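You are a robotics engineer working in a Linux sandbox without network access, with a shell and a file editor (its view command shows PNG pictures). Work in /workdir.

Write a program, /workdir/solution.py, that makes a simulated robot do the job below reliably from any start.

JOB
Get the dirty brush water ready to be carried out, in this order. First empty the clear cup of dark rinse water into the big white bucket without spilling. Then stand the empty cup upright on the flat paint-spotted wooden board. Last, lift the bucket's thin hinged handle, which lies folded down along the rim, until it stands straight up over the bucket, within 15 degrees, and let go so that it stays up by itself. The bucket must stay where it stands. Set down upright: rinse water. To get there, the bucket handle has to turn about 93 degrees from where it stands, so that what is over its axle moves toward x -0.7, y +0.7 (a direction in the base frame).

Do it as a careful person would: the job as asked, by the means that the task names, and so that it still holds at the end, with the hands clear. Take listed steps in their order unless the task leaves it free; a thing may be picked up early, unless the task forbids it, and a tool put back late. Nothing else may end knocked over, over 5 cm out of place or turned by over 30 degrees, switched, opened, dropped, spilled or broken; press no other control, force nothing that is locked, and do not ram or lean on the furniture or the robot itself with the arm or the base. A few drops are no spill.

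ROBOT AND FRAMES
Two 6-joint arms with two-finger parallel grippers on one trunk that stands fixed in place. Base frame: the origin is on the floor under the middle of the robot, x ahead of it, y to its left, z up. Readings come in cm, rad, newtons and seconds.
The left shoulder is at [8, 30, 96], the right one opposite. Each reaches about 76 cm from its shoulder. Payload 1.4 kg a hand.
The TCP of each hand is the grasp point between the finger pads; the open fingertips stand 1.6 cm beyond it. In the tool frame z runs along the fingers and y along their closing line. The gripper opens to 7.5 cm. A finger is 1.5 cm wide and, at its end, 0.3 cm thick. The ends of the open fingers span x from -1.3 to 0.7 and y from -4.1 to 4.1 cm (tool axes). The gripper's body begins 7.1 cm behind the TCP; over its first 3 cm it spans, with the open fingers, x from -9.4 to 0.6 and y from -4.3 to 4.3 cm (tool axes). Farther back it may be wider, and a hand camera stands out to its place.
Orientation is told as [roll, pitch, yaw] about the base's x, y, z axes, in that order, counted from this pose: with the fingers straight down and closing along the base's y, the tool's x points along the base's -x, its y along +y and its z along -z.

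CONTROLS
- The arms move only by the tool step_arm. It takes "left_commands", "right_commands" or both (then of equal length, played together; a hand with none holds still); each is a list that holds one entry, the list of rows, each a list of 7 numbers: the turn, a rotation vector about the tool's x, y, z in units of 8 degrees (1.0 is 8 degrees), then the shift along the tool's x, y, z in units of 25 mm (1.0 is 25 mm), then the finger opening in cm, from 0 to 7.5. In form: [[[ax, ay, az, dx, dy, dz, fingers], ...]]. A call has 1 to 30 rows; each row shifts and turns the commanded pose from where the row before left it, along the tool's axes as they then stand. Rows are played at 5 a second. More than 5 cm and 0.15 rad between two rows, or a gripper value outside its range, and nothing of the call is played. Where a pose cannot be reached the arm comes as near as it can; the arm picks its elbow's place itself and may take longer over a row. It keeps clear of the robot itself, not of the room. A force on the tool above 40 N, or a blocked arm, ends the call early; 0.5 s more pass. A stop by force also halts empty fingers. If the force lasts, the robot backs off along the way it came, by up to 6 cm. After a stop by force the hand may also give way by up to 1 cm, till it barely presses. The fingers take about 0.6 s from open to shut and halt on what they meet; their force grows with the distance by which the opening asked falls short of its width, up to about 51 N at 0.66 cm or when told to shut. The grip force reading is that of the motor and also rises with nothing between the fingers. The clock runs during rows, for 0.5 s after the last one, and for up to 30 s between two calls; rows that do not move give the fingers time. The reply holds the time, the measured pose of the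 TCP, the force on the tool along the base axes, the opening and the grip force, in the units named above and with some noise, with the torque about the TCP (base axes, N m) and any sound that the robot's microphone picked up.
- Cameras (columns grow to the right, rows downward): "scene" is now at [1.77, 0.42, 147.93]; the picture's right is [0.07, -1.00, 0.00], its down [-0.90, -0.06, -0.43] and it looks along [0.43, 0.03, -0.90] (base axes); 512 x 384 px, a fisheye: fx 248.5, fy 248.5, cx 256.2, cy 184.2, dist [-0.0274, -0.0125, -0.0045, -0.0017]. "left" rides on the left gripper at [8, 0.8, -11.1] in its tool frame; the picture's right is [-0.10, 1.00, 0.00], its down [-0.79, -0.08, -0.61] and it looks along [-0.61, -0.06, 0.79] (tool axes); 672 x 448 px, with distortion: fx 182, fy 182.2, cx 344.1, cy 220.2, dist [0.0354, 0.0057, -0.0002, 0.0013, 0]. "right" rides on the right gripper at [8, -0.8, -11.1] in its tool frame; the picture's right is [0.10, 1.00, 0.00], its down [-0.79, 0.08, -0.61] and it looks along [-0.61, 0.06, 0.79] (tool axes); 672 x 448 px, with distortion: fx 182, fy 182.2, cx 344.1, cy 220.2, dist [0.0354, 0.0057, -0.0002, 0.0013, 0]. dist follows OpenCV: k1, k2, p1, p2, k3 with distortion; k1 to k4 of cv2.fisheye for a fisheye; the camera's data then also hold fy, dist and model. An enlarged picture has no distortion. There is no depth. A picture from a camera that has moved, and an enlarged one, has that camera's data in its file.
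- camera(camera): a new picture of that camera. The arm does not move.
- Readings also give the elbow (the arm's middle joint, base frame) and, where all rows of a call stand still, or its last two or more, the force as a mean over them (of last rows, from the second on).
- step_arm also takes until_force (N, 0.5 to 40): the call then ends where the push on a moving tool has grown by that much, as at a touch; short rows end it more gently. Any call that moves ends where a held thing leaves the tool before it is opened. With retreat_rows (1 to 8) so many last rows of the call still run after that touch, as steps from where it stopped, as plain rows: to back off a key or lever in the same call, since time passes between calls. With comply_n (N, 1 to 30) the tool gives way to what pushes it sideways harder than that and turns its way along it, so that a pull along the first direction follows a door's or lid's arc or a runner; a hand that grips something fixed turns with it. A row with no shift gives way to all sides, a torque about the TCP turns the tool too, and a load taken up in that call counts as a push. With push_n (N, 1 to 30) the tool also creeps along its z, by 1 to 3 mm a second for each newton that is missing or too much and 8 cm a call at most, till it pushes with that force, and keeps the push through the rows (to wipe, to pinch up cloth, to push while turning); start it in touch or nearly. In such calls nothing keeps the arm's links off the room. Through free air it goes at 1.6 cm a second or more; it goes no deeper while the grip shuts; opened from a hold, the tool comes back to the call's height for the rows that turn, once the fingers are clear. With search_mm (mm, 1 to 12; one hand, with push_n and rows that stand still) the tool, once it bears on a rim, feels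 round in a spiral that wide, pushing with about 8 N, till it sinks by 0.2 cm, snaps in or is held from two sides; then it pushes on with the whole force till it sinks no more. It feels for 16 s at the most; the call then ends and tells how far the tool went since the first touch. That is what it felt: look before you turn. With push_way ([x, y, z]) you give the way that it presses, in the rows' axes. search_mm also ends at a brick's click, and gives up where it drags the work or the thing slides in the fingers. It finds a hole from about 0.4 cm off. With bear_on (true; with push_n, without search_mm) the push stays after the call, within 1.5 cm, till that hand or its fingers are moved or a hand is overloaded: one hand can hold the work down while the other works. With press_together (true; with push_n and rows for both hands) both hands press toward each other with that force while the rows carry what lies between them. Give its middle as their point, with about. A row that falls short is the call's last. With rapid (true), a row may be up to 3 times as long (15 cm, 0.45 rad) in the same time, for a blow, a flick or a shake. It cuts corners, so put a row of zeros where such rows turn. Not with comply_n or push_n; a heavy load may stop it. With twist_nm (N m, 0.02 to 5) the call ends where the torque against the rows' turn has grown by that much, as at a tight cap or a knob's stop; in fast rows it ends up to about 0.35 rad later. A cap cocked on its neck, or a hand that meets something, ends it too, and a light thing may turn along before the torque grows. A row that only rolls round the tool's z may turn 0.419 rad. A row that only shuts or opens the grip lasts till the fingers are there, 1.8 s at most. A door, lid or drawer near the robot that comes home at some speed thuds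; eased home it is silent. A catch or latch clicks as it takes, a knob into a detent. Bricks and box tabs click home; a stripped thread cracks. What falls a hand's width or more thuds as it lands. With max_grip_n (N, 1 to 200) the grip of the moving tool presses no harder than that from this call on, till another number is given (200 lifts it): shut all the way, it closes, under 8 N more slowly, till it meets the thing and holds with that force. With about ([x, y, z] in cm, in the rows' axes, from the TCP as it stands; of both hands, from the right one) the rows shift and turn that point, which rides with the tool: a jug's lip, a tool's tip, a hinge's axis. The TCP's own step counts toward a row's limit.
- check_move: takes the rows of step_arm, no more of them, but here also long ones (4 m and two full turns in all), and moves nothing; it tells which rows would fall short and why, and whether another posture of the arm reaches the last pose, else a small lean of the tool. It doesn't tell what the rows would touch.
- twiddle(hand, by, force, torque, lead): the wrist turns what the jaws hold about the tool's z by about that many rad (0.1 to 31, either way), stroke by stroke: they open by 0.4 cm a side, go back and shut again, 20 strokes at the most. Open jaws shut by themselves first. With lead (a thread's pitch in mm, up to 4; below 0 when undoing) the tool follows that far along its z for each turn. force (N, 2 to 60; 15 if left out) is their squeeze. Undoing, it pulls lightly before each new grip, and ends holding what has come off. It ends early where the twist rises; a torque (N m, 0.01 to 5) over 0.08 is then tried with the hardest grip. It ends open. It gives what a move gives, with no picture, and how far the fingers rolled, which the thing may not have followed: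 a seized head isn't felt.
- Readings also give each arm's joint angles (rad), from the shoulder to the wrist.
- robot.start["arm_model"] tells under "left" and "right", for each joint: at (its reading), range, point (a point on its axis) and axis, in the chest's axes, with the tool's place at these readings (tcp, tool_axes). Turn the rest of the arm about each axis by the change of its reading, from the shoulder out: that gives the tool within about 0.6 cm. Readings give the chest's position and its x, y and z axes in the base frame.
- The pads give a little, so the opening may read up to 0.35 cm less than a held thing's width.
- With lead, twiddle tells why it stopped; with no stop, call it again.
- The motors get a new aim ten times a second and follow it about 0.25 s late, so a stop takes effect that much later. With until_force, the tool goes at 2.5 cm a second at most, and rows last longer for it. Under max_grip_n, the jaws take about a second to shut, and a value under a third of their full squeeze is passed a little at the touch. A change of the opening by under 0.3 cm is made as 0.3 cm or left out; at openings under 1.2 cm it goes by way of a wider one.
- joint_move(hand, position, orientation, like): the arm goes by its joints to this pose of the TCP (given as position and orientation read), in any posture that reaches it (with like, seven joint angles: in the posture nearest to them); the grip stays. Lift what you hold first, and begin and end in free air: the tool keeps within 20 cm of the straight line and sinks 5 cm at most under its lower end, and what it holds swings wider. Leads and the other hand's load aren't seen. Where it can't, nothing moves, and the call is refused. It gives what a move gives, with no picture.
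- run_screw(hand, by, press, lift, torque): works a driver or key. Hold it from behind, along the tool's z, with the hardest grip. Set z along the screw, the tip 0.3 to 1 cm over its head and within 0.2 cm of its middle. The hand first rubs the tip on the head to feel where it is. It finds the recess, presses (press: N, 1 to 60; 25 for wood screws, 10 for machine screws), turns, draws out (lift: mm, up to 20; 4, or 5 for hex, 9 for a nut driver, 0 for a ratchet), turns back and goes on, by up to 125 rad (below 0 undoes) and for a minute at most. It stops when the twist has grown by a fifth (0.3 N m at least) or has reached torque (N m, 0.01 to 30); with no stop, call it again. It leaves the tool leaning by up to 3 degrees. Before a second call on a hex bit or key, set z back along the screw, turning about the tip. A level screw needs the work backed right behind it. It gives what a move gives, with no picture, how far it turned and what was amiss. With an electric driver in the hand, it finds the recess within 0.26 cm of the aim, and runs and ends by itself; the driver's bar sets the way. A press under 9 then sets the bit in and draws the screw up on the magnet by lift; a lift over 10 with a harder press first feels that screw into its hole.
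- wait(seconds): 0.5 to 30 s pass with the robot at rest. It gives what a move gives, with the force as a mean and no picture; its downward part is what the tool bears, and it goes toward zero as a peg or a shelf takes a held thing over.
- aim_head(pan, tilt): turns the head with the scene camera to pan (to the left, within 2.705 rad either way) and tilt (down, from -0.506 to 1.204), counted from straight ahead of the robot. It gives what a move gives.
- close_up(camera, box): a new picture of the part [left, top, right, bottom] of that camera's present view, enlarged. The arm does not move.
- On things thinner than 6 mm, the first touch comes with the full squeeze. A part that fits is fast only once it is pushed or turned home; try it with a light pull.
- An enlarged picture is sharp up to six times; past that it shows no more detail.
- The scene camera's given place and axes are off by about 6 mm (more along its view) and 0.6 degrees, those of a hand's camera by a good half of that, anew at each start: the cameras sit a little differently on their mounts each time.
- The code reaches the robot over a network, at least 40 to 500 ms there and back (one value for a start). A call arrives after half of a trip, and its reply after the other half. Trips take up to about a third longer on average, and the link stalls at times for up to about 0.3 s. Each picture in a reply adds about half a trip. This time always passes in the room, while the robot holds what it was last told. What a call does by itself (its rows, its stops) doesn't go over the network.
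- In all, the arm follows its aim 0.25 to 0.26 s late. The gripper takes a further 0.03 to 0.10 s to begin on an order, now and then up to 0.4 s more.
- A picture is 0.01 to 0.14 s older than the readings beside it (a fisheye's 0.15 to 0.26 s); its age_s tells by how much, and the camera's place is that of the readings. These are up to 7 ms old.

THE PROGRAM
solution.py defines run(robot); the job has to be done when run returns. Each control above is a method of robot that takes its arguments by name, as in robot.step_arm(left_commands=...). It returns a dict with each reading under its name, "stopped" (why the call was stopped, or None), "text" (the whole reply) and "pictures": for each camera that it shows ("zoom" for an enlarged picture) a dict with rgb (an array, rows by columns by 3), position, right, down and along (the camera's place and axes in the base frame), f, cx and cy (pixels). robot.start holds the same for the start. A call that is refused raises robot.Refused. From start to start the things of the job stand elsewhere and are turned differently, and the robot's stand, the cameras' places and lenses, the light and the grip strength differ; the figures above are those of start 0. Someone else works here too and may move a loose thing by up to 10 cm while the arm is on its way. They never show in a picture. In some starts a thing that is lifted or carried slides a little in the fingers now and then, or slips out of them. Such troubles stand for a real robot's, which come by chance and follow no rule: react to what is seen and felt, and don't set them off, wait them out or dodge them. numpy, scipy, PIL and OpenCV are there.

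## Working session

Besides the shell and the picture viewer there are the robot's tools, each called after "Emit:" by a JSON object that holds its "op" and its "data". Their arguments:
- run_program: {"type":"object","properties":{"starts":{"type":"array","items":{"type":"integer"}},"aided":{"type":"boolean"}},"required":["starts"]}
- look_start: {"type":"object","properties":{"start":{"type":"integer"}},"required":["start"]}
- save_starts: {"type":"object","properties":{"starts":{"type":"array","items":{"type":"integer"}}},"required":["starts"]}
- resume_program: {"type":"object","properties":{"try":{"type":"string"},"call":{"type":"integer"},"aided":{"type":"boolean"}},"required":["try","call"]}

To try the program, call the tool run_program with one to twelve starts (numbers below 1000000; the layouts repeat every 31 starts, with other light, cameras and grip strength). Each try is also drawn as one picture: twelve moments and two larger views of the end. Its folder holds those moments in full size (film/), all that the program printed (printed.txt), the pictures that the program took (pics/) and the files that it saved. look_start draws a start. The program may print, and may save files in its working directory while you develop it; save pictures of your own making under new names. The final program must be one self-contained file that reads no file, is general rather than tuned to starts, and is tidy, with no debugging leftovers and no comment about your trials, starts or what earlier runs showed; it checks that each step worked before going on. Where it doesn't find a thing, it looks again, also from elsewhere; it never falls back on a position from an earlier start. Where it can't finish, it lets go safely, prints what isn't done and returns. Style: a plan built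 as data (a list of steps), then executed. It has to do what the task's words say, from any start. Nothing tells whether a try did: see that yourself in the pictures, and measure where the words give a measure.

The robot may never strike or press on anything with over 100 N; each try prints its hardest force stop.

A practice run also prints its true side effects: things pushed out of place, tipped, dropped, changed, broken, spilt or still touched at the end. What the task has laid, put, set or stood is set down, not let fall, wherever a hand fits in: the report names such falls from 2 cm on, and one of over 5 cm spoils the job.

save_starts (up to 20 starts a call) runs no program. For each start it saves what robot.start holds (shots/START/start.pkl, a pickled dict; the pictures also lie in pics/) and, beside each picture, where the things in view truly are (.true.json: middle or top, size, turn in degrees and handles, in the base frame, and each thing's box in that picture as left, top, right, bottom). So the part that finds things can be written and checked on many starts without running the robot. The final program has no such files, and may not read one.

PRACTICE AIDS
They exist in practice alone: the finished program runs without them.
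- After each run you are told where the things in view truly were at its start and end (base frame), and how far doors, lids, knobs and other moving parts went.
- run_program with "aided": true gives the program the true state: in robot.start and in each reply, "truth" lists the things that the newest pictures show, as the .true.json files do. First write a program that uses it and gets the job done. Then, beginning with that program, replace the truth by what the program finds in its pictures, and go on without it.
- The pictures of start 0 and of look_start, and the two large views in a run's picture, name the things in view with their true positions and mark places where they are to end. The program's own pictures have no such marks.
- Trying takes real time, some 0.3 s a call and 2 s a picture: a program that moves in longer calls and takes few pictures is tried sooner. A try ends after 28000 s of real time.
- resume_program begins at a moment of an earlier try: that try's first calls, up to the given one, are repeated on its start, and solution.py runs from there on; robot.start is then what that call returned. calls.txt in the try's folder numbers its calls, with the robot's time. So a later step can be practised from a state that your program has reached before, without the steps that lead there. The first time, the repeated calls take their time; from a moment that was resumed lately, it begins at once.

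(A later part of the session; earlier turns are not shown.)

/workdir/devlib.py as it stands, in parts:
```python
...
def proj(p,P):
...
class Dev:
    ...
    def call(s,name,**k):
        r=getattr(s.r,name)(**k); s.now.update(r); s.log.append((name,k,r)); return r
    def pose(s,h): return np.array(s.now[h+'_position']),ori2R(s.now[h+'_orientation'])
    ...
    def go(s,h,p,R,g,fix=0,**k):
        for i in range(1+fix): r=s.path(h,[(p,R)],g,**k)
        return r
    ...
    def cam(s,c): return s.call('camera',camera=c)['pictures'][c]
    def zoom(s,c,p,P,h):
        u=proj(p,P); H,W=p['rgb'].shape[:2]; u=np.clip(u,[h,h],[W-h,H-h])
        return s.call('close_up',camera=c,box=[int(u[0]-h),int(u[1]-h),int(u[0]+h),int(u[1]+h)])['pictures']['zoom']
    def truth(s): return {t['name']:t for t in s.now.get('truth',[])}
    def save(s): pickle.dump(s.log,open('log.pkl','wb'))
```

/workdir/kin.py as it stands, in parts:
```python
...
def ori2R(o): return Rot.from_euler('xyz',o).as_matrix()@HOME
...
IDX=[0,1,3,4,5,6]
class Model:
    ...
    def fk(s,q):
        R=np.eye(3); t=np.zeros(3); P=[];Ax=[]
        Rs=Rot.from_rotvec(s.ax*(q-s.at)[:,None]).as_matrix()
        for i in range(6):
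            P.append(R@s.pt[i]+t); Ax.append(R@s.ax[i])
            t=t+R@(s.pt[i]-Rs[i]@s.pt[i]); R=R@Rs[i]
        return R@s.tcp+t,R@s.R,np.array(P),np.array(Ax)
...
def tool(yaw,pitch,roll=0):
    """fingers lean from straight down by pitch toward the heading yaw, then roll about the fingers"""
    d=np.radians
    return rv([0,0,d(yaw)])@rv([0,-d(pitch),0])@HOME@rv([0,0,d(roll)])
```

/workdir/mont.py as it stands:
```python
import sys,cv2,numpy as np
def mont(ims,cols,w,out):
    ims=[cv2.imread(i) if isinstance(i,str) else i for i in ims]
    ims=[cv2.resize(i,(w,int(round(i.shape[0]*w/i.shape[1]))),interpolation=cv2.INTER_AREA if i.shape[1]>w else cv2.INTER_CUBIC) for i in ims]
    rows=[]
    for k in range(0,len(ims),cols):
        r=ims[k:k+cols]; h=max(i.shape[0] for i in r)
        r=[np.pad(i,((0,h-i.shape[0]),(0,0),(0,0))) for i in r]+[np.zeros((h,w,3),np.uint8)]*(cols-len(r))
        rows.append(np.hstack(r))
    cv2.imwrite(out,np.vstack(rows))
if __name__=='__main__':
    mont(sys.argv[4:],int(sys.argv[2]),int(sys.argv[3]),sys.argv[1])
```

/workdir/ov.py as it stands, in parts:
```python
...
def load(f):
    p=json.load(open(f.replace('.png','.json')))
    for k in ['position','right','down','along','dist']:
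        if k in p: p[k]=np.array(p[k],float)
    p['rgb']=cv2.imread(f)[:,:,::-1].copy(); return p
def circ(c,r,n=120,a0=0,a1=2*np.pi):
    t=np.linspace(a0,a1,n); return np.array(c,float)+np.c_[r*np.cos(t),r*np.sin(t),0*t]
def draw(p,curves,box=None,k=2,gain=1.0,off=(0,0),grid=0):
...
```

View /workdir/v/a.png

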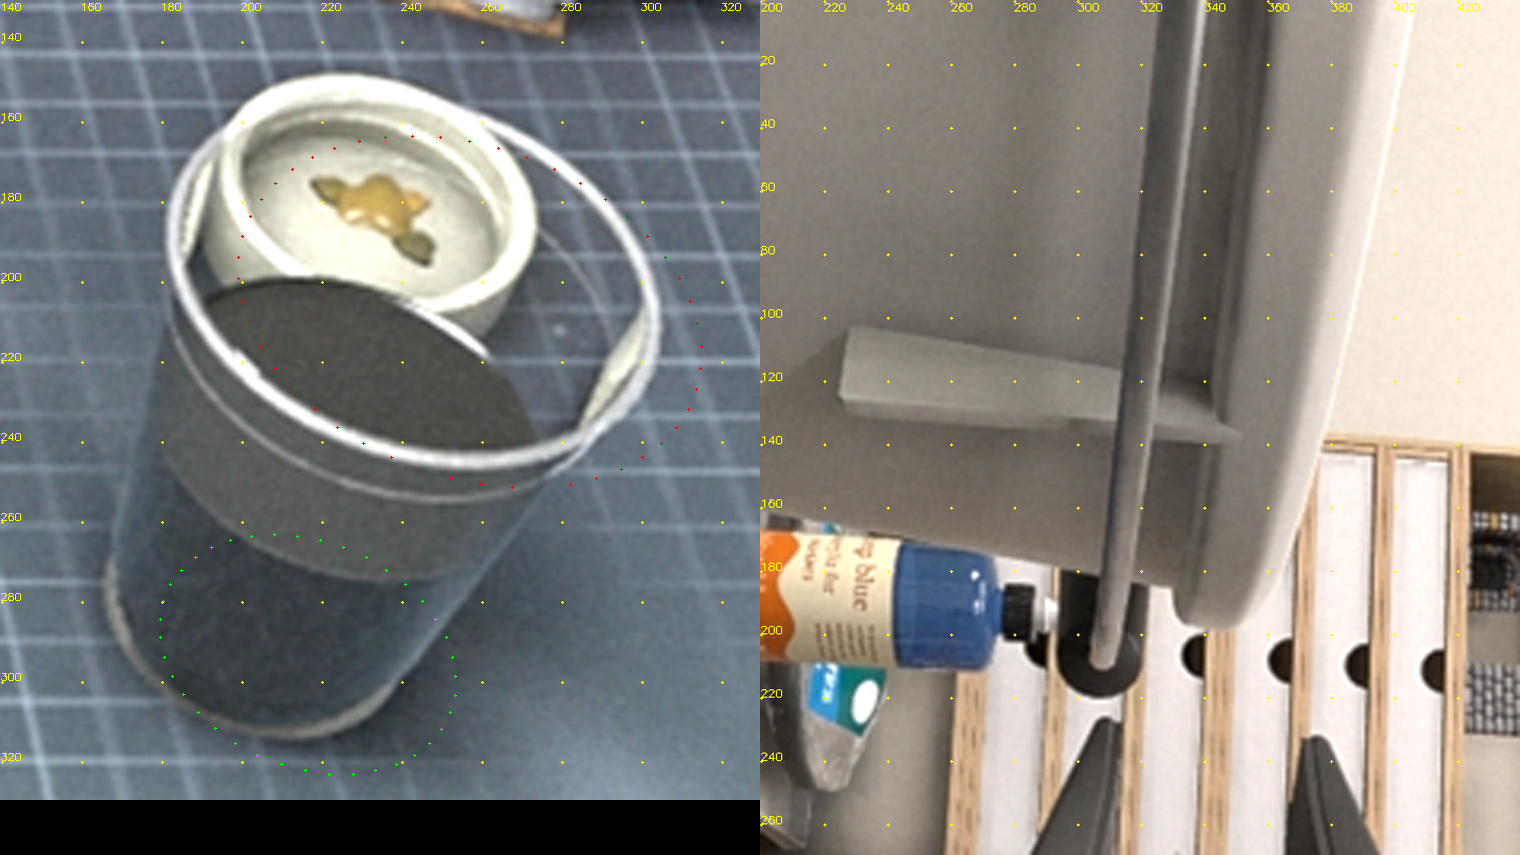

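```bash
cd /workdir; cat >> ov.py <<'EOF'
def plan(p,c,zf,half,res=0.04):
    n=int(2*half/res); g=(np.arange(n)-n/2)*res
    X,Y=np.meshgrid(-g,-g,indexing='ij'); Z=zf(X,Y) if callable(zf) else 0*X+zf
    u=proj(p,np.stack([X+c[0],Y+c[1],Z],-1)).astype(np.float32)
    return cv2.remap(p['rgb'][:,:,::-1].copy(),u[...,0],u[...,1],cv2.INTER_CUBIC)
def ray(p,u):
    u=np.atleast_2d(np.array(u,float)); a=(u[:,0]-p['cx'])/p['f']; b=(u[:,1]-p['cy'])/p.get('fy',p['f'])
    return a[:,None]*p['right']+b[:,None]*p['down']+p['along']
def hit(p,u,z):
    r=ray(p,u); return p['position']+r*((z-p['position'][2])/r[:,2])[:,None]
EOF
python3 -c "
from ov import *
from scipy.optimize import least_squares
p=load('runs/003_start0/pics/004_zoom.png')
g=cv2.cvtColor(p['rgb'],cv2.COLOR_RGB2GRAY).astype(np.float32)
def edge(c,z,angs,r0,r1):
    out=[]
    for a in angs:
        r=np.arange(r0,r1,0.02); P=np.c_[c[0]+r*np.cos(np.radians(a)),c[1]+r*np.sin(np.radians(a)),0*r+z]
        u=proj(p,P).astype(np.float32); v=cv2.remap(g,u[None,:,0],u[None,:,1],cv2.INTER_CUBIC)[0]
        d=v[6:]-v[:-6]; i=d.argmin()+3; out.append(P[i])
    return np.array(out)
A=np.arange(-100,125,5); E=edge([60.7,2.6],102,A,12,16)
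m=A<95
f=least_squares(lambda x:np.hypot(E[m,0]-x[0],E[m,1]-x[1])-x[2],[60,2,13.5],loss='cauchy',f_scale=.1).x;print(f)
print(np.c_[A,np.hypot(E[:,0]-f[0],E[:,1]-f[1])].T)
A=np.arange(125,240,5); E=edge([60.7,2.6],76.3,A,8,12)
fb=least_squares(lambda x:np.hypot(E[:,0]-x[0],E[:,1]-x[1])-x[2],[60,2,10],loss='cauchy',f_scale=.1).x;print(fb)
q=load('runs/003_start0/pics/006_zoom.png')
a=plan(p,f,102,17,0.045); b=plan(q,[f[0]-3,f[1]-11],lambda X,Y:100.5-0.0524*((X-3)-(Y-11))*.707,9,0.024)
n=b.shape[0]
for r in [13,14,15]:
  for t in np.arange(-150,-40,2.5):
    x,y=r*np.cos(np.radians(t))+3,r*np.sin(np.radians(t))+11
    cv2.circle(b,(int(n/2-y/0.024),int(n/2-x/0.024)),3 if t%15==0 else 1,(0,0,255),-1)
mont([a,b],2,750,'v/a.png')
"
```

```text
[61.74  2.97 14.13]
[[-100.    -95.    -90.    -85.    -80.    -75.    -70.    -65.    -60.    -55.    -50.    -45.    -40.    -35.    -30.    -25.    -20.    -15.    -10.     -5.      0.      5.     10.     15.
    20.     25.     30.     35.     40.     45.     50.     55.     60.     65.     70.     75.     80.     85.     90.     95.    100.    105.    110.    115.    120.  ]
 [  14.36   14.29   14.29   14.18   14.14   14.13   14.09   14.08   14.08   14.06   14.05   14.08   14.09   14.11   14.13   14.13   14.1    14.12   14.17   14.18   14.28   14.15   14.21   12.48
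    12.54   14.12   14.2    14.16   14.15   14.15   14.12   14.12   14.1    14.05   14.08   14.06   14.11   14.14   14.19   14.22   14.26   14.34   14.41   14.61   14.9 ]]
[60.86  3.01 10.44]
```

View /workdir/v/a.png

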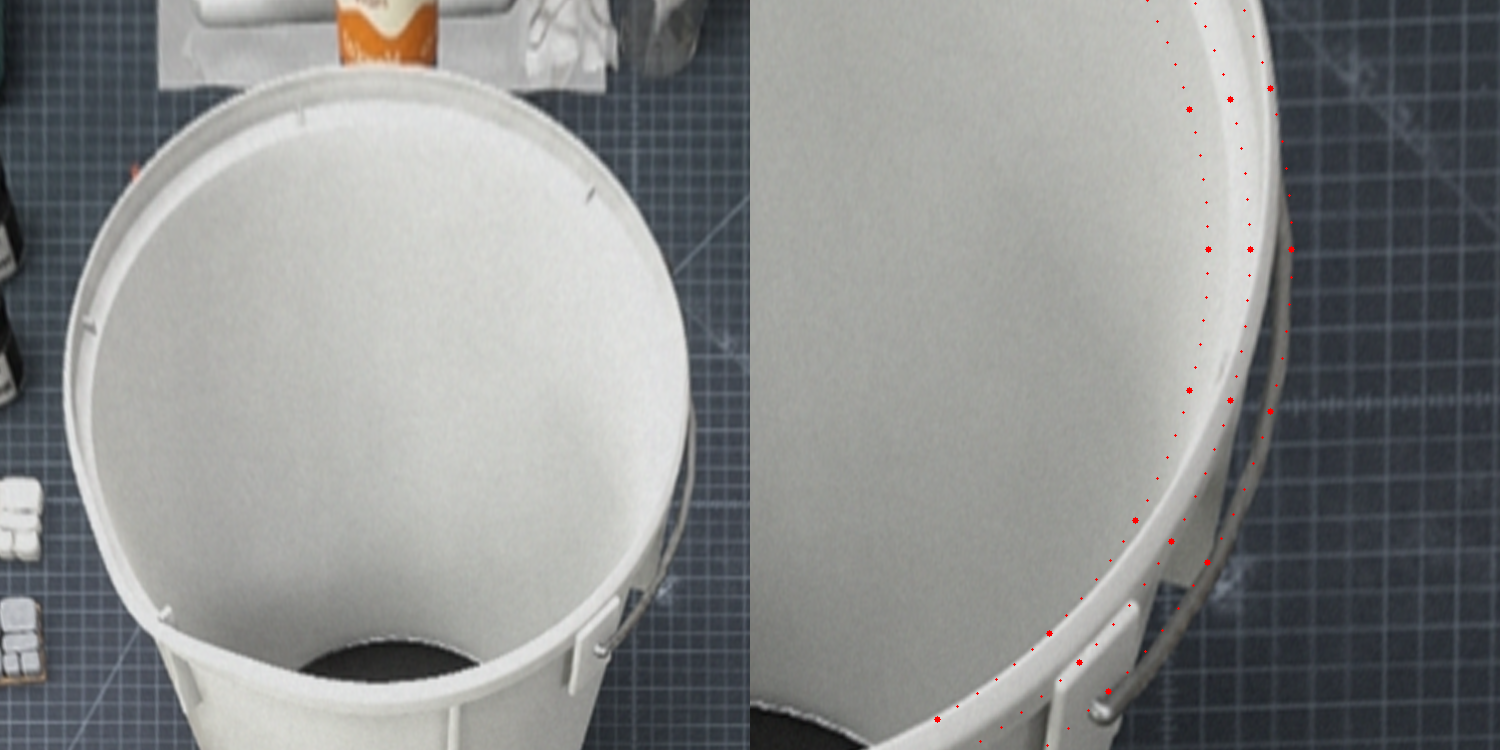

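```bash
cd /workdir; cat > e1.py <<'EOF'
def run(robot):
    d=Dev(robot)
    try: main(d)
    finally: d.save()
def main(d):
    d.call('aim_head',pan=0.0,tilt=0.85)
    p=d.cam('scene'); T=d.truth(); c=np.array(T['rinse water cup']['centre'])
    R=tool(0,60)
    d.go('right',[35,-40,100],R,7.5)
    d.go('right',c+[-10,0,5],R,7.5)
    d.go('right',c+[-10,0,0],R,7.5,fix=1)
    q=d.cam('right'); d.zoom('right',q,c,90)
    d.go('right',c+[-5.5,0,0],R,7.5,fix=2)
    q=d.cam('right'); d.zoom('right',q,c,90)
    d.zoom('scene',p,c,40)
EOF
cat kin.py devlib.py e1.py > solution.py
```

```text
(no output)
```

Emit:
{"op": "run_program", "data": {"starts": [0], "aided": true}}

```text
start 0: the program ran to its end; ended at 13 s after 14 calls; force stops 0; side effects: none; picture: runs/005_start0/film.png
truly, at the start (base frame, cm): rinse water cup middle [54.4, -31.5, 81.0], turned -99.0 degrees; bucket middle [60.0, 2.0, 89.2], turned 45.0 degrees; drying board middle [56.0, 28.0, 76.3], turned 0.0 degrees; bucket handle middle [69.4, -7.4, 99.8], turned to 93.0 degrees (shut 93.0, open -93.0); used paper towel middle [52.5, -51.0, 76.4], its own corners [[61.8, -47.1, 76.9], [45.2, -44.5, 76.0], [43.3, -55.1, 76.4], [59.8, -57.6, 76.3]], 100% lying open; grey floor tile middle [73.0, 29.0, 76.4], turned -85.0 degrees; single doorway tile middle [73.0, 37.5, 78.9], turned -90.0 degrees; coiled steel cable middle [50.3, -82.0, 105.7]; palette lid middle [62.9, -35.3, 76.9], turned -90.0 degrees; fine paint brush middle [68.8, -51.0, 76.3], turned 86.0 degrees; overhead camera middle [64.6, -34.0, 102.7], turned to -35.0 degrees (shut -35.0, open 35.0); castle grey paint bottle cap middle [74.5, -59.5, 87.5], turned -150.0 degrees; bare floor tile middle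 [81.5, 29.0, 76.3], turned -93.0 degrees; castle grey paint bottle middle [74.5, -59.5, 81.2], turned -150.0 degrees; corner doorway tile middle [71.5, -39.2, 78.9], turned 160.0 degrees; primed floor tile middle [81.5, 37.0, 76.4], turned -89.0 degrees
truly, at the end (base frame, cm): rinse water cup middle [54.4, -31.5, 81.0], turned -99.0 degrees; bucket middle [60.0, 2.0, 89.2], turned 45.0 degrees; drying board middle [56.0, 28.0, 76.3], turned 0.0 degrees; bucket handle middle [69.4, -7.4, 99.8], turned to 93.0 degrees (shut 93.0, open -93.0); palette lid middle [62.9, -35.3, 76.9], turned -90.0 degrees; used paper towel middle [52.5, -51.0, 76.4], its own corners [[61.8, -47.1, 76.9], [45.2, -44.5, 76.0], [43.3, -55.1, 76.4], [59.8, -57.6, 76.3]], 100% lying open; corner doorway tile middle [71.5, -39.2, 78.9], turned 160.0 degrees; overhead camera middle [64.6, -34.0, 102.7], turned to -35.0 degrees (shut -35.0, open 35.0); fine paint brush middle [68.8, -51.0, 76.3], turned 86.0 degrees; grey floor tile middle [73.0, 29.0, 76.4], turned -85.0 degrees; single doorway tile middle [73.0, 37.5, 78.9], turned -90.0 degrees; castle grey paint bottle middle [74.5, -59.5, 81.2], turned -150.0 degrees; castle grey paint bottle cap middle [74.5, -59.5, 87.5], turned -150.0 degrees; bare floor tile middle [81.5, 29.0, 76.3], turned -93.0 degrees; primed floor tile middle [81.5, 37.0, 76.4], turned -89.0 degrees
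truly, parts that move: bucket handle turns from 93 (shut) to -93 (open) degrees: 93 at the start, 93 to 93 on the way, 93 at the end; overhead camera turns from -35 (shut) to 35 (open) degrees: -35 at the start, -35 to -35 on the way, -35 at the end
mv t 4.2 p [ 34.89 -40.15  99.96] err [-0.11 -0.15 -0.04] rot [-0.26  0.53 -0.33] F [3.8, -1.3, 3.1] g 7.49 0.1 q [-0.54 -0.55  2.44  0.27  1.12 -0.29] None
mv t 6.8 p [ 44.18 -31.25  86.08] err [-0.22  0.25  0.08] rot [0.4  0.13 0.58] F [-3.1, -1.2, 2.4] g 7.49 0.0 q [-0.06  0.1   2.64 -0.65  1.51 -0.03] None
mv t 8.0 p [ 44.78 -31.44  81.41] err [0.38 0.06 0.41] rot [-0.17 -0.68 -0.18] F [-1.1, -2.1, 3.6] g 7.49 0.1 q [-0.05  0.36  2.67 -0.95  1.53 -0.03] None
mv t 8.8 p [ 44.45 -31.43  80.92] err [ 0.05  0.07 -0.08] rot [-0.11 -0.22 -0.2 ] F [1.7, 0.3, 0.0] g 7.49 0.0 q [-0.05  0.38  2.68 -0.96  1.53 -0.03] None
mv t 10.4 p [ 48.79 -31.71  80.98] err [-0.11 -0.21 -0.02] rot [ 0.06 -0.22 -0.13] F [-3.4, -0.2, 2.0] g 7.49 0.1 q [-0.06  0.46  2.49 -0.86  1.52 -0.03] None
mv t 11.2 p [ 48.96 -31.47  81.04] err [0.06 0.03 0.04] rot [ 0.06 -0.28  0.16] F [-3.7, -0.6, 1.4] g 7.49 0.1 q [-0.05  0.46  2.49 -0.86  1.52 -0.02] None
mv t 12.1 p [ 48.98 -31.49  80.98] err [ 0.08  0.01 -0.02] rot [0.06 0.07 0.21] F [-3.3, 0.1, 1.1] g 7.49 0.1 q [-0.05  0.46  2.48 -0.84  1.52 -0.03] None
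```

```bash
cd /workdir; ls runs/005_start0/pics/*.png | tail -5; python3 -c "
from ov import *
import glob
L=pickle.load(open('runs/005_start0/log.pkl','rb'))
c=np.array([54.4,-31.5,76]); ims=[]
for n,k,r in L:
    if 'right_position' in r: a=np.array(r['right_position']);A=ori2R(r['right_orientation'])
    for cam,p in r['pictures'].items():
        if cam=='scene': continue
        im=draw(p,[circ(c+[0,0,10],3.7,50),circ(c,2.6,40),a+np.array([[.7,3.75,1.6],[.7,-3.75,1.6],[-.8,3.75,1.6],[-.8,-3.75,1.6]])@A.T],None,1,1.2)
        ims.append(im if k['camera']=='scene' else im[::-1,::-1].copy())
mont(ims[1:],2,672,'v/a.png')
"
```

```text
runs/005_start0/pics/008_right.png
runs/005_start0/pics/009_zoom.png
runs/005_start0/pics/014_right.png
runs/005_start0/pics/015_zoom.png
runs/005_start0/pics/016_zoom.png
```

View /workdir/v/a.png

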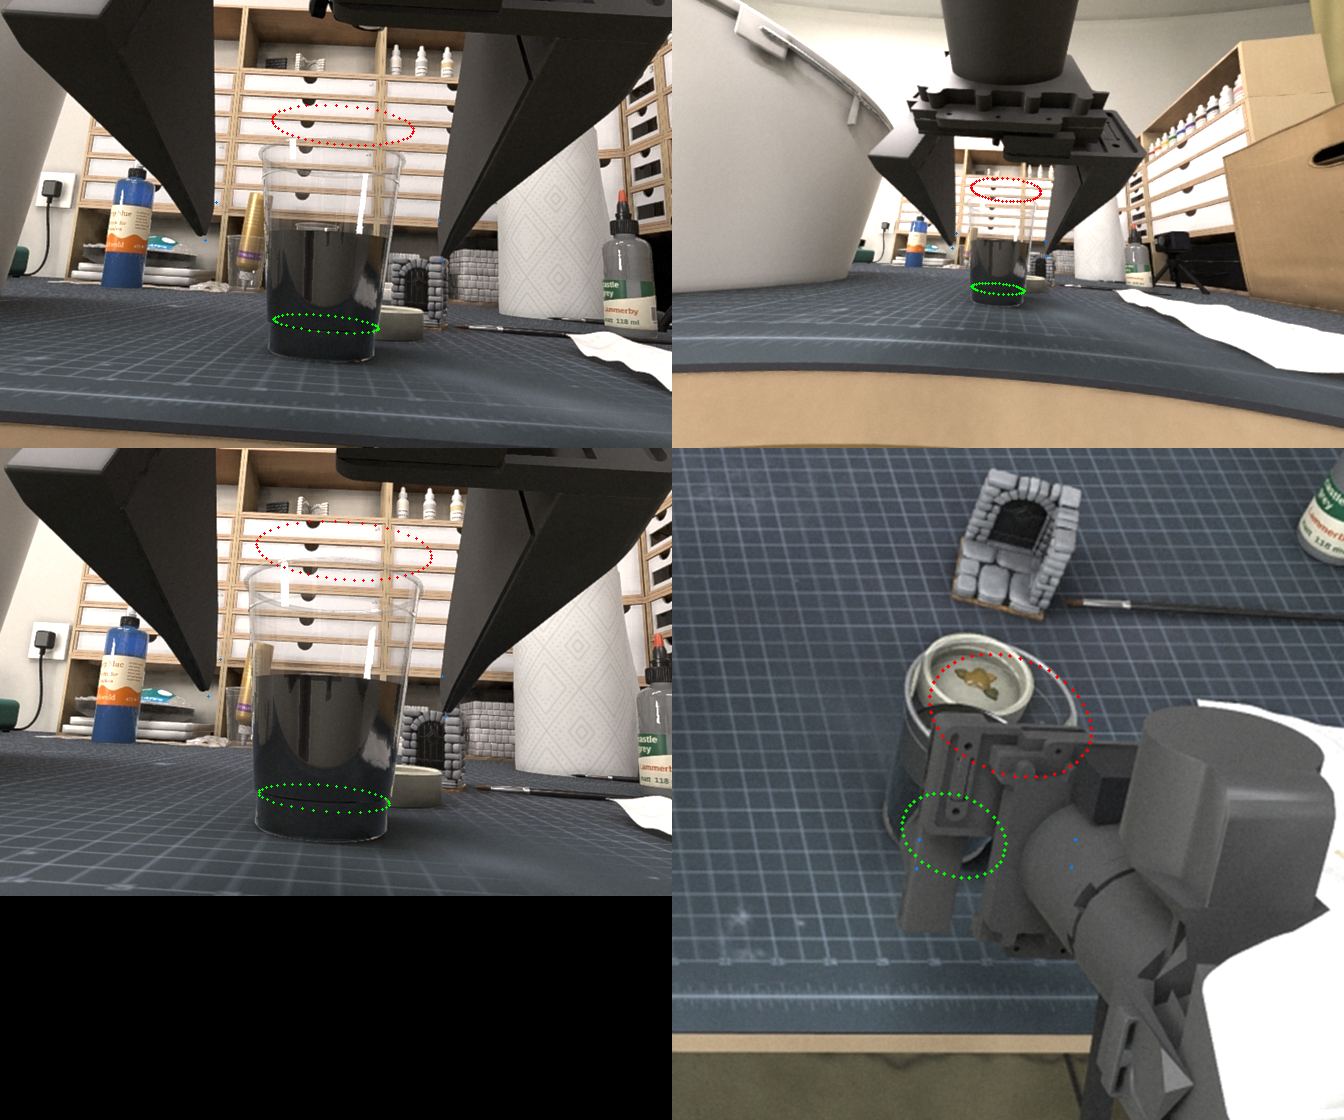

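```bash
cd /workdir; cat > vis.py <<'EOF'
import cv2
import numpy as np
from scipy.spatial.transform import Rotation as Rot


def turn(vector):
    return Rot.from_rotvec(vector).as_matrix()


def unit(v):
    return v / np.linalg.norm(v, axis=-1, keepdims=True)


class View:
    """A picture with its camera: maps between pixels and the base frame."""

    def __init__(self, picture):
        self.rgb = np.ascontiguousarray(picture["rgb"], np.uint8)
        self.grey = cv2.cvtColor(self.rgb, cv2.COLOR_RGB2GRAY).astype(np.float32)
        self.place = np.array(picture["position"], float)
        self.axes = np.column_stack([picture["right"], picture["down"], picture["along"]]).astype(float)
        self.focal = np.array([picture["f"], picture.get("fy", picture["f"])], float)
        self.centre = np.array([picture["cx"], picture["cy"]], float)
        self.fisheye = picture.get("model") == "fisheye"
        self.dist = np.array(picture["dist"], float) if "dist" in picture else None

    def pixels(self, points):
        local = (np.asarray(points, float) - self.place) @ self.axes
        k = self.dist
        if self.fisheye:
            r = np.linalg.norm(local[..., :2], axis=-1, keepdims=True) + 1e-9
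            t = np.arctan2(r, local[..., 2:])
            flat = local[..., :2] / r * t * np.polyval([*k[::-1], 1], t * t)
        else:
            flat = local[..., :2] / np.maximum(local[..., 2:], 1e-3)
            if k is not None:
                r2 = np.sum(flat ** 2, -1, keepdims=True)
                skew = np.array([k[3], k[2]])
                flat = flat * (np.polyval([k[4], k[1], k[0], 1], r2) + 2 * (flat @ skew)[..., None]) + r2 * skew
        return flat * self.focal + self.centre

    def rays(self, pixels):
        flat = (np.asarray(pixels, float).reshape(-1, 2) - self.centre) / self.focal
        if self.fisheye:
            flat = cv2.fisheye.undistortPoints(flat[:, None], np.eye(3), self.dist)[:, 0]
        elif self.dist is not None:
            flat = cv2.undistortPointsIter(flat[:, None], np.eye(3), self.dist, None, None,
                                           (cv2.TERM_CRITERIA_COUNT, 30, 0))[:, 0]
        return unit(np.column_stack([flat, np.ones(len(flat))]) @ self.axes.T)


def square_up(view, room=np.eye(3), span=10.0):
    """The turn that lines the picture's straight edges up with the room's axes."""
    image = (255 * (view.grey / 255) ** 0.6).astype(np.uint8)
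    found = cv2.createLineSegmentDetector().detect(image)[0]
    ends = found.reshape(-1, 2, 2)
    length = np.linalg.norm(ends[:, 0] - ends[:, 1], axis=1)
    ends, length = ends[length > 12], length[length > 12]
    a, b = view.rays(ends[:, 0]), view.rays(ends[:, 1])
    normal, middle = unit(np.cross(a, b)), unit(a + b)
    weight = np.minimum(length, 80)

    def slants(turns):
        ways = np.swapaxes(turns, -1, -2) @ room
        return (normal @ ways) / np.sqrt(np.maximum(1 - (middle @ ways) ** 2, 0.02))

    steps = np.radians(np.arange(-span, span + 0.1, 2.0))
    tries = np.stack(np.meshgrid(steps, steps, steps), -1).reshape(-1, 3)
    votes = np.exp(-(np.abs(slants(turn(tries))).min(-1) / 0.035) ** 2) @ weight
    best = tries[votes.argmax()]
    for width in (0.04, 0.03, 0.02, 0.015, 0.012, 0.012):
        slant = slants(turn(best + np.vstack([np.zeros(3), 1e-4 * np.eye(3)])))
        slant = slant[:, np.arange(len(weight)), np.abs(slant[0]).argmin(-1)]
        slope = (slant[1:] - slant[0]) / 1e-4
        w = weight * np.exp(-(slant[0] / (width + 0.2 / length)) ** 2)
        firmness = (slope * w) @ slope.T
        best = best - np.linalg.solve(firmness + np.eye(3), (slope * w) @ slant[0])
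    return best, np.linalg.eigvalsh(firmness)[0], w.sum() / weight.sum()
EOF
cat > e1.py <<'EOF'
def run(robot):
    d=Dev(robot)
    try: main(d)
    finally: d.save()
def main(d):
    d.rep=lambda *a:None
    a,A=d.pose('right'); d.go('right',a+[-2,0,8],A,7.5)
    R=tool(0,60)
    d.go('right',[27,-45,102],tool(-25,60),7.5)
    a,A=d.pose('left'); d.go('left',a+[-2,0,8],A,7.5)
    d.go('left',[27,45,102],tool(25,60),7.5)
    d.call('aim_head',pan=0.0,tilt=0.85)
    p=d.cam('scene'); T=d.truth(); c=np.array(T['rinse water cup']['centre']); b=np.array(T['bucket']['centre'])
    d.zoom('scene',p,b,70); d.zoom('scene',p,c,50)
    b[2]=100.5
    d.go('right',c+[-12,0,16],R,7.5)
    q=d.cam('right'); d.zoom('right',q,c+[0,0,2],80)
    d.go('right',c+[-9,0,2.5],R,7.5)
    q=d.cam('right'); d.zoom('right',q,c,90)
    d.go('right',[33,-30,100],R,7.5)
    d.go('right',b+[-19,3,-8],tool(35,60),7.5); d.cam('right')
    d.go('right',b+[-20,-5,14],tool(30,80),7.5); d.cam('right')
    d.go('right',b+[-10,-20,3],tool(30,90,90),2)
    d.go('right',b+[-1,-18.5,-.5],tool(30,90,90),2); q=d.cam('right'); a,A=d.pose('right')
    d.zoom('right',q,a+3*A[:,2],70)
    d.go('right',b+[-3,-18.5,8],tool(30,90,70),2)
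    d.go('right',b+[-9,-9,11],tool(45,100,0),2); q=d.cam('right')
EOF
cat kin.py devlib.py e1.py > solution.py
python3 -c "
from vis import *
import pickle,time
np.set_printoptions(precision=2,suppress=True,linewidth=200)
for f in ['004_start0','005_start0']:
  for n,k,r in pickle.load(open(f'runs/{f}/log.pkl','rb')):
    for c,p in r['pictures'].items():
        t=time.time();b,e,w=square_up(View(p)); print(f,k['camera'],c,np.degrees(b),int(e),round(w,2),round(time.time()-t,2))
for s in range(12):
    d=pickle.load(open(f'shots/{s}/start.pkl','rb'))
    print(s,*[(np.degrees(b),int(e)) for b,e,w in [square_up(View(p)) for p in d['pictures'].values()]])
"
```

```text
004_start0 scene scene [-0.34  0.36  0.  ] 703 0.37 0.08
004_start0 scene zoom [-0.59  0.07 -0.09] 141 0.24 0.05
004_start0 scene zoom [1.55 9.55 1.  ] 29 0.37 0.05
004_start0 scene zoom [0.49 2.83 0.4 ] 95 0.22 0.04
004_start0 right right [ 1.58  4.99 -1.01] 761 0.32 0.05
004_start0 right zoom [ 1.47 -2.27 -1.12] 1496 0.4 0.04
004_start0 scene zoom [-0.7   0.97 -0.52] 104 0.15 0.05
004_start0 right right [ 1.04 -2.12 -2.48] 849 0.28 0.06
004_start0 right zoom [ 0.9  -0.88 -2.34] 719 0.48 0.06
005_start0 scene scene [-0.47  0.69 -0.11] 780 0.39 0.05
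005_start0 right right [ 1.59 -3.35 -1.72] 782 0.46 0.04
005_start0 right zoom [ 1.67 -3.19 -1.58] 572 0.45 0.07
005_start0 right right [ 1.45 -3.42 -1.89] 863 0.42 0.05
005_start0 right zoom [ 1.76 -3.76 -1.66] 687 0.45 0.08
005_start0 scene zoom [-2.96 -5.36 -1.58] 65 0.35 0.05
0 (array([-0.36,  0.27, -0.  ]), 1045) (array([-0.78, -2.68, -1.93]), 818) (array([0.5 , 2.34, 0.58]), 777)
1 (array([-0.  , -0.05, -0.13]), 702) (array([0.77, 0.23, 0.64]), 818) (array([-0.45,  1.73, -0.39]), 604)
2 (array([ 0.29,  0.46, -0.81]), 914) (array([-0.97, -2.6 ,  0.83]), 660) (array([ 2.06,  1.28, -4.53]), 552)
3 (array([ 0.04, -0.01,  0.  ]), 1372) (array([-0.46, -3.75, -0.27]), 569) (array([0.66, 2.08, 0.46]), 819)
4 (array([-0.14,  1.14, -0.29]), 818) (array([-0.9 , -2.79, -0.84]), 777) (array([-1.1 , -0.15,  0.06]), 935)
5 (array([-0.46,  0.21,  0.07]), 838) (array([-1.04, -0.  , -4.57]), 857) (array([ 0.5 , -1.83,  1.55]), 830)
6 (array([-0.63, -0.69,  0.19]), 831) (array([-0.77, -3.59,  3.35]), 738) (array([-2.28,  2.43,  2.23]), 494)
7 (array([ 0.37, -0.04,  0.06]), 689) (array([-2.16, -5.84,  0.82]), 800) (array([ 0.47, -1.95, -2.15]), 857)
8 (array([-0.29,  0.29,  0.28]), 1271) (array([1.33, 0.18, 2.83]), 830) (array([ 0.37,  6.1 , -0.43]), 506)
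9 (array([-0.62, -0.  , -0.46]), 1043) (array([0.95, 0.52, 1.06]), 849) (array([0.41, 0.02, 4.05]), 971)
10 (array([ 0.35, -0.42,  0.66]), 712) (array([1.23, 0.11, 4.54]), 752) (array([-0.65, -2.13, -1.44]), 905)
11 (array([ 0.49, -0.39,  0.29]), 861) (array([-0.77, -0.76, -1.95]), 830) (array([0.83, 0.78, 2.63]), 540)
```

Emit:
{"op": "run_program", "data": {"starts": [1,5,8,13], "aided": true}}

```text
start 1: the program ran to its end; ended at 39 s after 26 calls; force stops 0; side effects: none; picture: runs/006_start1/film.png
truly, at the start (base frame, cm): rinse water cup middle [45.1, -33.0, 81.0], turned 122.0 degrees; bucket middle [55.0, 2.0, 89.2], turned 45.0 degrees; drying board middle [51.0, 28.0, 76.3], turned 0.0 degrees; bucket handle middle [64.4, -7.4, 99.8], turned to 93.0 degrees (shut 93.0, open -93.0); palette lid middle [57.9, -35.3, 76.9], turned -90.0 degrees; overhead camera middle [59.6, -34.0, 102.7], turned to -35.0 degrees (shut -35.0, open 35.0); used paper towel middle [47.5, -51.0, 76.4], its own corners [[56.8, -47.1, 76.9], [40.2, -44.5, 76.0], [38.3, -55.1, 76.4], [54.8, -57.6, 76.3]], 100% lying open; corner doorway tile middle [66.5, -39.2, 78.9], turned 160.0 degrees; grey floor tile middle [68.0, 29.0, 76.4], turned -85.0 degrees; single doorway tile middle [68.0, 37.5, 78.9], turned -90.0 degrees; fine paint brush middle [63.8, -51.0, 76.3], turned 86.0 degrees; bare floor tile middle [76.5, 29.0, 76.3], turned -93.0 degrees; primed floor tile middle [76.5, 37.0, 76.4], turned -89.0 degrees; castle grey paint bottle cap middle [69.5, -59.5, 87.5], turned -150.0 degrees; castle grey paint bottle middle [69.5, -59.5, 81.2], turned -150.0 degrees
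truly, at the end (base frame, cm): rinse water cup middle [45.1, -33.0, 81.0], turned 122.0 degrees; bucket middle [55.0, 2.0, 89.2], turned 45.0 degrees; drying board middle [51.0, 28.0, 76.3], turned 0.0 degrees; bucket handle middle [64.4, -7.4, 99.8], turned to 93.0 degrees (shut 93.0, open -93.0); overhead camera middle [59.6, -34.0, 102.7], turned to -35.0 degrees (shut -35.0, open 35.0)
truly, parts that move: bucket handle turns from 93 (shut) to -93 (open) degrees: 93 at the start, 93 to 93 on the way, 93 at the end; overhead camera turns from -35 (shut) to 35 (open) degrees: -35 at the start, -35 to -35 on the way, -35 at the end

start 5: the program ran to its end; ended at 41 s after 26 calls; force stops 0; side effects: none; picture: runs/006_start5/film.png
truly, at the start (base frame, cm): rinse water cup middle [61.2, -30.0, 81.0], turned -26.0 degrees; bucket middle [55.0, -3.0, 89.2], turned 45.0 degrees; drying board middle [51.0, 23.0, 76.3], turned 0.0 degrees; bucket handle middle [64.4, -12.4, 99.8], turned to 93.0 degrees (shut 93.0, open -93.0); palette lid middle [57.9, -40.3, 76.9], turned -90.0 degrees; overhead camera middle [59.6, -39.0, 102.7], turned to -35.0 degrees (shut -35.0, open 35.0); used paper towel middle [47.5, -56.0, 76.4], its own corners [[56.8, -52.1, 76.9], [40.2, -49.5, 76.0], [38.3, -60.1, 76.4], [54.8, -62.6, 76.3]], 100% lying open; single doorway tile middle [68.0, 32.5, 78.9], turned -90.0 degrees; grey floor tile middle [68.0, 24.0, 76.4], turned -85.0 degrees; corner doorway tile middle [66.5, -44.2, 78.9], turned 160.0 degrees; fine paint brush middle [63.8, -56.0, 76.3], turned 86.0 degrees; primed floor tile middle [76.5, 32.0, 76.4], turned -89.0 degrees; bare floor tile middle [76.5, 24.0, 76.3], turned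 -93.0 degrees; red basecoat brush middle [76.5, 41.8, 76.4], turned 5.0 degrees
truly, at the end (base frame, cm): rinse water cup middle [61.2, -30.0, 81.0], turned -26.0 degrees; bucket middle [55.0, -3.0, 89.2], turned 45.0 degrees; drying board middle [51.0, 23.0, 76.3], turned 0.0 degrees; bucket handle middle [64.4, -12.4, 99.8], turned to 93.0 degrees (shut 93.0, open -93.0); overhead camera middle [59.6, -39.0, 102.7], turned to -35.0 degrees (shut -35.0, open 35.0)
truly, parts that move: bucket handle turns from 93 (shut) to -93 (open) degrees: 93 at the start, 93 to 93 on the way, 93 at the end; overhead camera turns from -35 (shut) to 35 (open) degrees: -35 at the start, -35 to -35 on the way, -35 at the end; overhead camera record key slides from 0 (shut) to 2 (open) mm: -0 at the start, -0 to -0 on the way, -0 at the end

start 8: the program ran to its end; ended at 40 s after 26 calls; force stops 0; side effects: none; picture: runs/006_start8/film.png
truly, at the start (base frame, cm): rinse water cup middle [55.0, -24.7, 81.0], turned -93.0 degrees; bucket middle [50.0, 2.0, 89.2], turned 45.0 degrees; drying board middle [46.0, 28.0, 76.3], turned 0.0 degrees; bucket handle middle [59.4, -7.4, 99.8], turned to 93.0 degrees (shut 93.0, open -93.0); palette lid middle [52.9, -35.3, 76.9], turned -90.0 degrees; grey floor tile middle [63.0, 29.0, 76.4], turned -85.0 degrees; used paper towel middle [42.5, -51.0, 76.4], its own corners [[51.8, -47.1, 76.9], [35.2, -44.5, 76.0], [33.3, -55.1, 76.4], [49.8, -57.6, 76.3]], 100% lying open; single doorway tile middle [63.0, 37.5, 78.9], turned -90.0 degrees; overhead camera middle [54.6, -34.0, 102.7], turned to -35.0 degrees (shut -35.0, open 35.0); bare floor tile middle [71.5, 29.0, 76.3], turned -93.0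 degrees; corner doorway tile middle [61.5, -39.2, 78.9], turned 160.0 degrees; primed floor tile middle [71.5, 37.0, 76.4], turned -89.0 degrees; fine paint brush middle [58.8, -51.0, 76.3], turned 86.0 degrees; yellow stippling brush middle [70.2, 52.6, 76.4], turned -6.0 degrees; black ink pot lid middle [81.5, 30.0, 79.9], turned -90.0 degrees; black ink pot middle [81.5, 30.0, 78.0], turned -90.0 degrees
truly, at the end (base frame, cm): rinse water cup middle [55.0, -24.7, 81.0], turned -93.0 degrees; bucket middle [50.0, 2.0, 89.2], turned 45.0 degrees; drying board middle [46.0, 28.0, 76.3], turned 0.0 degrees; bucket handle middle [59.4, -7.4, 99.8], turned to 93.0 degrees (shut 93.0, open -93.0); overhead camera middle [54.6, -34.0, 102.7], turned to -35.0 degrees (shut -35.0, open 35.0); single doorway tile middle [63.0, 37.5, 78.9], turned -90.0 degrees; grey floor tile middle [63.0, 29.0, 76.4], turned -85.0 degrees
truly, parts that move: bucket handle turns from 93 (shut) to -93 (open) degrees: 93 at the start, 93 to 93 on the way, 93 at the end; overhead camera turns from -35 (shut) to 35 (open) degrees: -35 at the start, -35 to -35 on the way, -35 at the end; overhead camera record key slides from 0 (shut) to 2 (open) mm: -0 at the start, -0 to -0 on the way, -0 at the end

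start 13: the program ran to its end; ended at 43 s after 26 calls; force stops 0; side effects: none; picture: runs/006_start13/film.png
truly, at the start (base frame, cm): rinse water cup middle [64.7, -34.3, 81.0], turned 91.0 degrees; bucket middle [60.0, -8.0, 89.2], turned 45.0 degrees; drying board middle [56.0, 18.0, 76.3], turned 0.0 degrees; palette lid middle [62.9, -45.3, 76.9], turned -90.0 degrees; overhead camera middle [64.6, -44.0, 102.7], turned to -35.0 degrees (shut -35.0, open 35.0); used paper towel middle [52.5, -61.0, 76.4], its own corners [[61.8, -57.1, 76.9], [45.2, -54.5, 76.0], [43.3, -65.1, 76.4], [59.8, -67.6, 76.3]], 100% lying open; single doorway tile middle [73.0, 27.5, 78.9], turned -90.0 degrees; grey floor tile middle [73.0, 19.0, 76.4], turned -85.0 degrees; primed floor tile middle [81.5, 27.0, 76.4], turned -89.0 degrees; fine paint brush middle [68.8, -61.0, 76.3], turned 86.0 degrees; bare floor tile middle [81.5, 19.0, 76.3], turned -93.0 degrees
truly, at the end (base frame, cm): rinse water cup middle [64.7, -34.3, 81.0], turned 91.0 degrees; bucket middle [60.0, -8.0, 89.2], turned 45.0 degrees; drying board middle [56.0, 18.0, 76.3], turned 0.0 degrees; bucket handle middle [69.4, -17.4, 99.8], turned to 93.0 degrees (shut 93.0, open -93.0); overhead camera middle [64.6, -44.0, 102.7], turned to -35.0 degrees (shut -35.0, open 35.0)
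truly, parts that move: overhead camera turns from -35 (shut) to 35 (open) degrees: -35 at the start, -35 to -35 on the way, -35 at the end; bucket handle turns from 93 (shut) to -93 (open) degrees: 93 at the start, 93 to 93 on the way, 93 at the end; overhead camera record key slides from 0 (shut) to 2 (open) mm: -0 at the start, -0 to -0 on the way, -0 at the end
```

```bash
cd /workdir; cat > an1.py <<'EOF'
from vis import *
from ov import *
import sys
for f in sys.argv[1:]:
  s=int(f.split('start')[1]); m=Model(pickle.load(open(f'shots/{s%31}/start.pkl','rb')),'right'); print(f)
  for n,k,r in pickle.load(open(f'runs/{f}/log.pkl','rb')):
    if 'right_position' in r: a=np.array(r['right_position']);q=np.array(r['right_joint angles'])[IDX]
    for c,p in r['pictures'].items():
        if k['camera']!='right': continue
        v=View(p); b,e,w=square_up(v); pp,R,P,Ax=m.fk(q)
        dq=np.linalg.solve(Ax[3:].T,b)
        print(' ',c[0],'rot',np.degrees(b).round(1),'dq456',np.degrees(dq).round(1),'q',q.round(1),round(w,2))
EOF
python3 an1.py 006_start1 006_start5 006_start8 006_start13
python3 -c "
from ov import *
import glob
ims=[]
for s in [1,5,8]:
    z=sorted(glob.glob(f'runs/006_start{s}/pics/*zoom.png'))
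    ims+=[cv2.imread(z[2])[::-1,::-1],cv2.imread(z[3])[::-1,::-1],cv2.imread(z[4])]
mont(ims,3,512,'v/a.png')"
```

```text
006_start1
  r rot [-0.3  0.3  1. ] dq456 [ 0.3 -0.7 -0.9] q [-0.2 -0.8  2.7  0.2  1.4 -0.1] 0.37
  z rot [0.  0.1 1.2] dq456 [ 0.2 -1.  -0.6] q [-0.2 -0.8  2.7  0.2  1.4 -0.1] 0.54
  r rot [-0.3  0.1  1. ] dq456 [ 0.2 -0.7 -0.8] q [-0.2 -0.   3.  -0.9  1.4 -0.1] 0.47
  z rot [-0.2  0.1  0.9] dq456 [ 0.2 -0.7 -0.7] q [-0.2 -0.   3.  -0.9  1.4 -0.1] 0.45
  r rot [-1.9  0.1  1.1] dq456 [ 1.1 -0.4 -1.5] q [ 0.9  0.2  2.2 -0.2  1.9  0.2] 0.34
  r rot [-1.9 -0.3  1.5] dq456 [ 0.7 -1.2 -1.8] q [ 0.9 -0.4  2.1  0.   1.9  0.1] 0.34
  r rot [-1.   1.2  1.5] dq456 [ 1.8 -1.4 -1.1] q [ 0.   0.4  2.3 -1.2  1.1  1.6] 0.32
  z rot [-1.4  2.   6. ] dq456 [ 2.7 -6.  -1.5] q [ 0.   0.4  2.3 -1.2  1.1  1.6] 0.35
  r rot [-1.2  1.7 -3. ] dq456 [ 2.5  2.9 -1.2] q [ 0.4 -0.1  2.3 -0.9  1.2  0.1] 0.38
006_start5
  r rot [ 3.5  0.3 -3. ] dq456 [0.3 0.8 4.5] q [ 0.  -0.   2.3 -0.1  1.6  0. ] 0.36
  z rot [ 3.9  0.1 -2.8] dq456 [0.1 0.5 4.8] q [ 0.  -0.   2.3 -0.1  1.6  0. ] 0.49
  r rot [ 3.9 -0.1 -3. ] dq456 [-0.1  0.7  4.9] q [ 0.   0.4  2.3 -0.7  1.6  0. ] 0.4
  z rot [ 3.9  0.2 -2.6] dq456 [0.2 0.3 4.7] q [ 0.   0.4  2.3 -0.7  1.6  0. ] 0.5
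  r rot [ 1.6  1.8 -2.8] dq456 [0.8 1.2 3.6] q [ 0.8  0.   2.4 -0.3  1.8  0.1] 0.35
  r rot [ 2.5  2.7 -0.7] dq456 [1.  0.  3.8] q [ 0.8 -0.5  2.2  0.1  1.8  0. ] 0.37
  r rot [ 4.5  4.  -0.7] dq456 [1.5 0.8 5. ] q [-0.1  0.4  2.3 -1.2  0.9  1.6] 0.35
  z rot [ 4.5  4.3 -0.6] dq456 [1.8 0.6 4.9] q [-0.1  0.4  2.3 -1.2  0.9  1.6] 0.56
  r rot [ 3.7  4.3 -4.7] dq456 [1.3 5.5 4. ] q [ 0.2 -0.1  2.4 -0.9  1.   0.1] 0.42
006_start8
  r rot [-2.4  0.5  2.8] dq456 [ 0.4 -1.3 -3.5] q [ 0.2 -0.3  2.4 -0.1  1.8  0.1] 0.34
  z rot [-2.2  0.4  2. ] dq456 [ 0.3 -0.7 -2.8] q [ 0.2 -0.3  2.4 -0.1  1.8  0.1] 0.55
  r rot [-2.1  0.4  2.1] dq456 [ 0.4 -0.8 -2.8] q [ 0.2  0.3  2.6 -0.7  1.7  0.1] 0.42
  z rot [-2.4  0.3  2.1] dq456 [ 0.3 -0.7 -3.1] q [ 0.2  0.3  2.6 -0.7  1.7  0.1] 0.58
  r rot [-3.3 -1.1  2. ] dq456 [ 1.  -0.3 -3.5] q [ 1.1  0.1  2.3 -0.2  2.   0.2] 0.34
  r rot [-3.7 -1.9  2. ] dq456 [ 0.2 -1.3 -4.3] q [ 1.1 -0.5  2.2  0.1  2.1  0.1] 0.32
  r rot [-2.5 -2.8  0.4] dq456 [-1.3 -0.4 -3. ] q [ 0.   0.3  2.5 -1.2  1.1  1.6] 0.3
  z rot [-2.5 -1.7 -2. ] dq456 [-0.3  2.  -2.9] q [ 0.   0.3  2.5 -1.2  1.1  1.6] 0.47
  r rot [-2.2 -0.1 -4. ] dq456 [ 1.8  3.6 -2.9] q [ 0.4 -0.3  2.5 -0.8  1.2  0.1] 0.29
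006_start13
  r rot [-1.9 -0.6  1.1] dq456 [-0.6 -0.1 -2.1] q [-0.1  0.1  2.1 -0.1  1.5 -0.1] 0.36
  z rot [-1.6 -0.9  0.4] dq456 [-1.   0.4 -1.5] q [-0.1  0.1  2.1 -0.1  1.5 -0.1] 0.51
  r rot [-1.5 -0.7  0.5] dq456 [-0.8  0.3 -1.4] q [-0.1  0.5  2.1 -0.6  1.5 -0.1] 0.4
  z rot [-1.7 -0.7  0.4] dq456 [-0.7  0.4 -1.6] q [-0.1  0.5  2.1 -0.6  1.5 -0.1] 0.54
  r rot [-1.8 -1.8  0.5] dq456 [-0.5  0.8 -2.4] q [ 0.6  0.   2.3 -0.3  1.6  0. ] 0.37
  r rot [-1.8 -1.8  0.2] dq456 [-0.6  0.3 -2.4] q [ 0.4 -0.5  2.2  0.   1.5 -0. ] 0.36
  r rot [-1.5 -0.  -0. ] dq456 [ 0.9  0.  -1.9] q [-0.2  0.6  2.  -1.   0.8  1.6] 0.35
  z rot [-1.7  0.1 -0. ] dq456 [ 1.3  0.  -2.2] q [-0.2  0.6  2.  -1.   0.8  1.6] 0.5
  r rot [-1.7 -1.8 -0.7] dq456 [-0.1  0.2 -2.5] q [ 0.   0.   2.2 -0.9  0.8  0.2] 0.42
```

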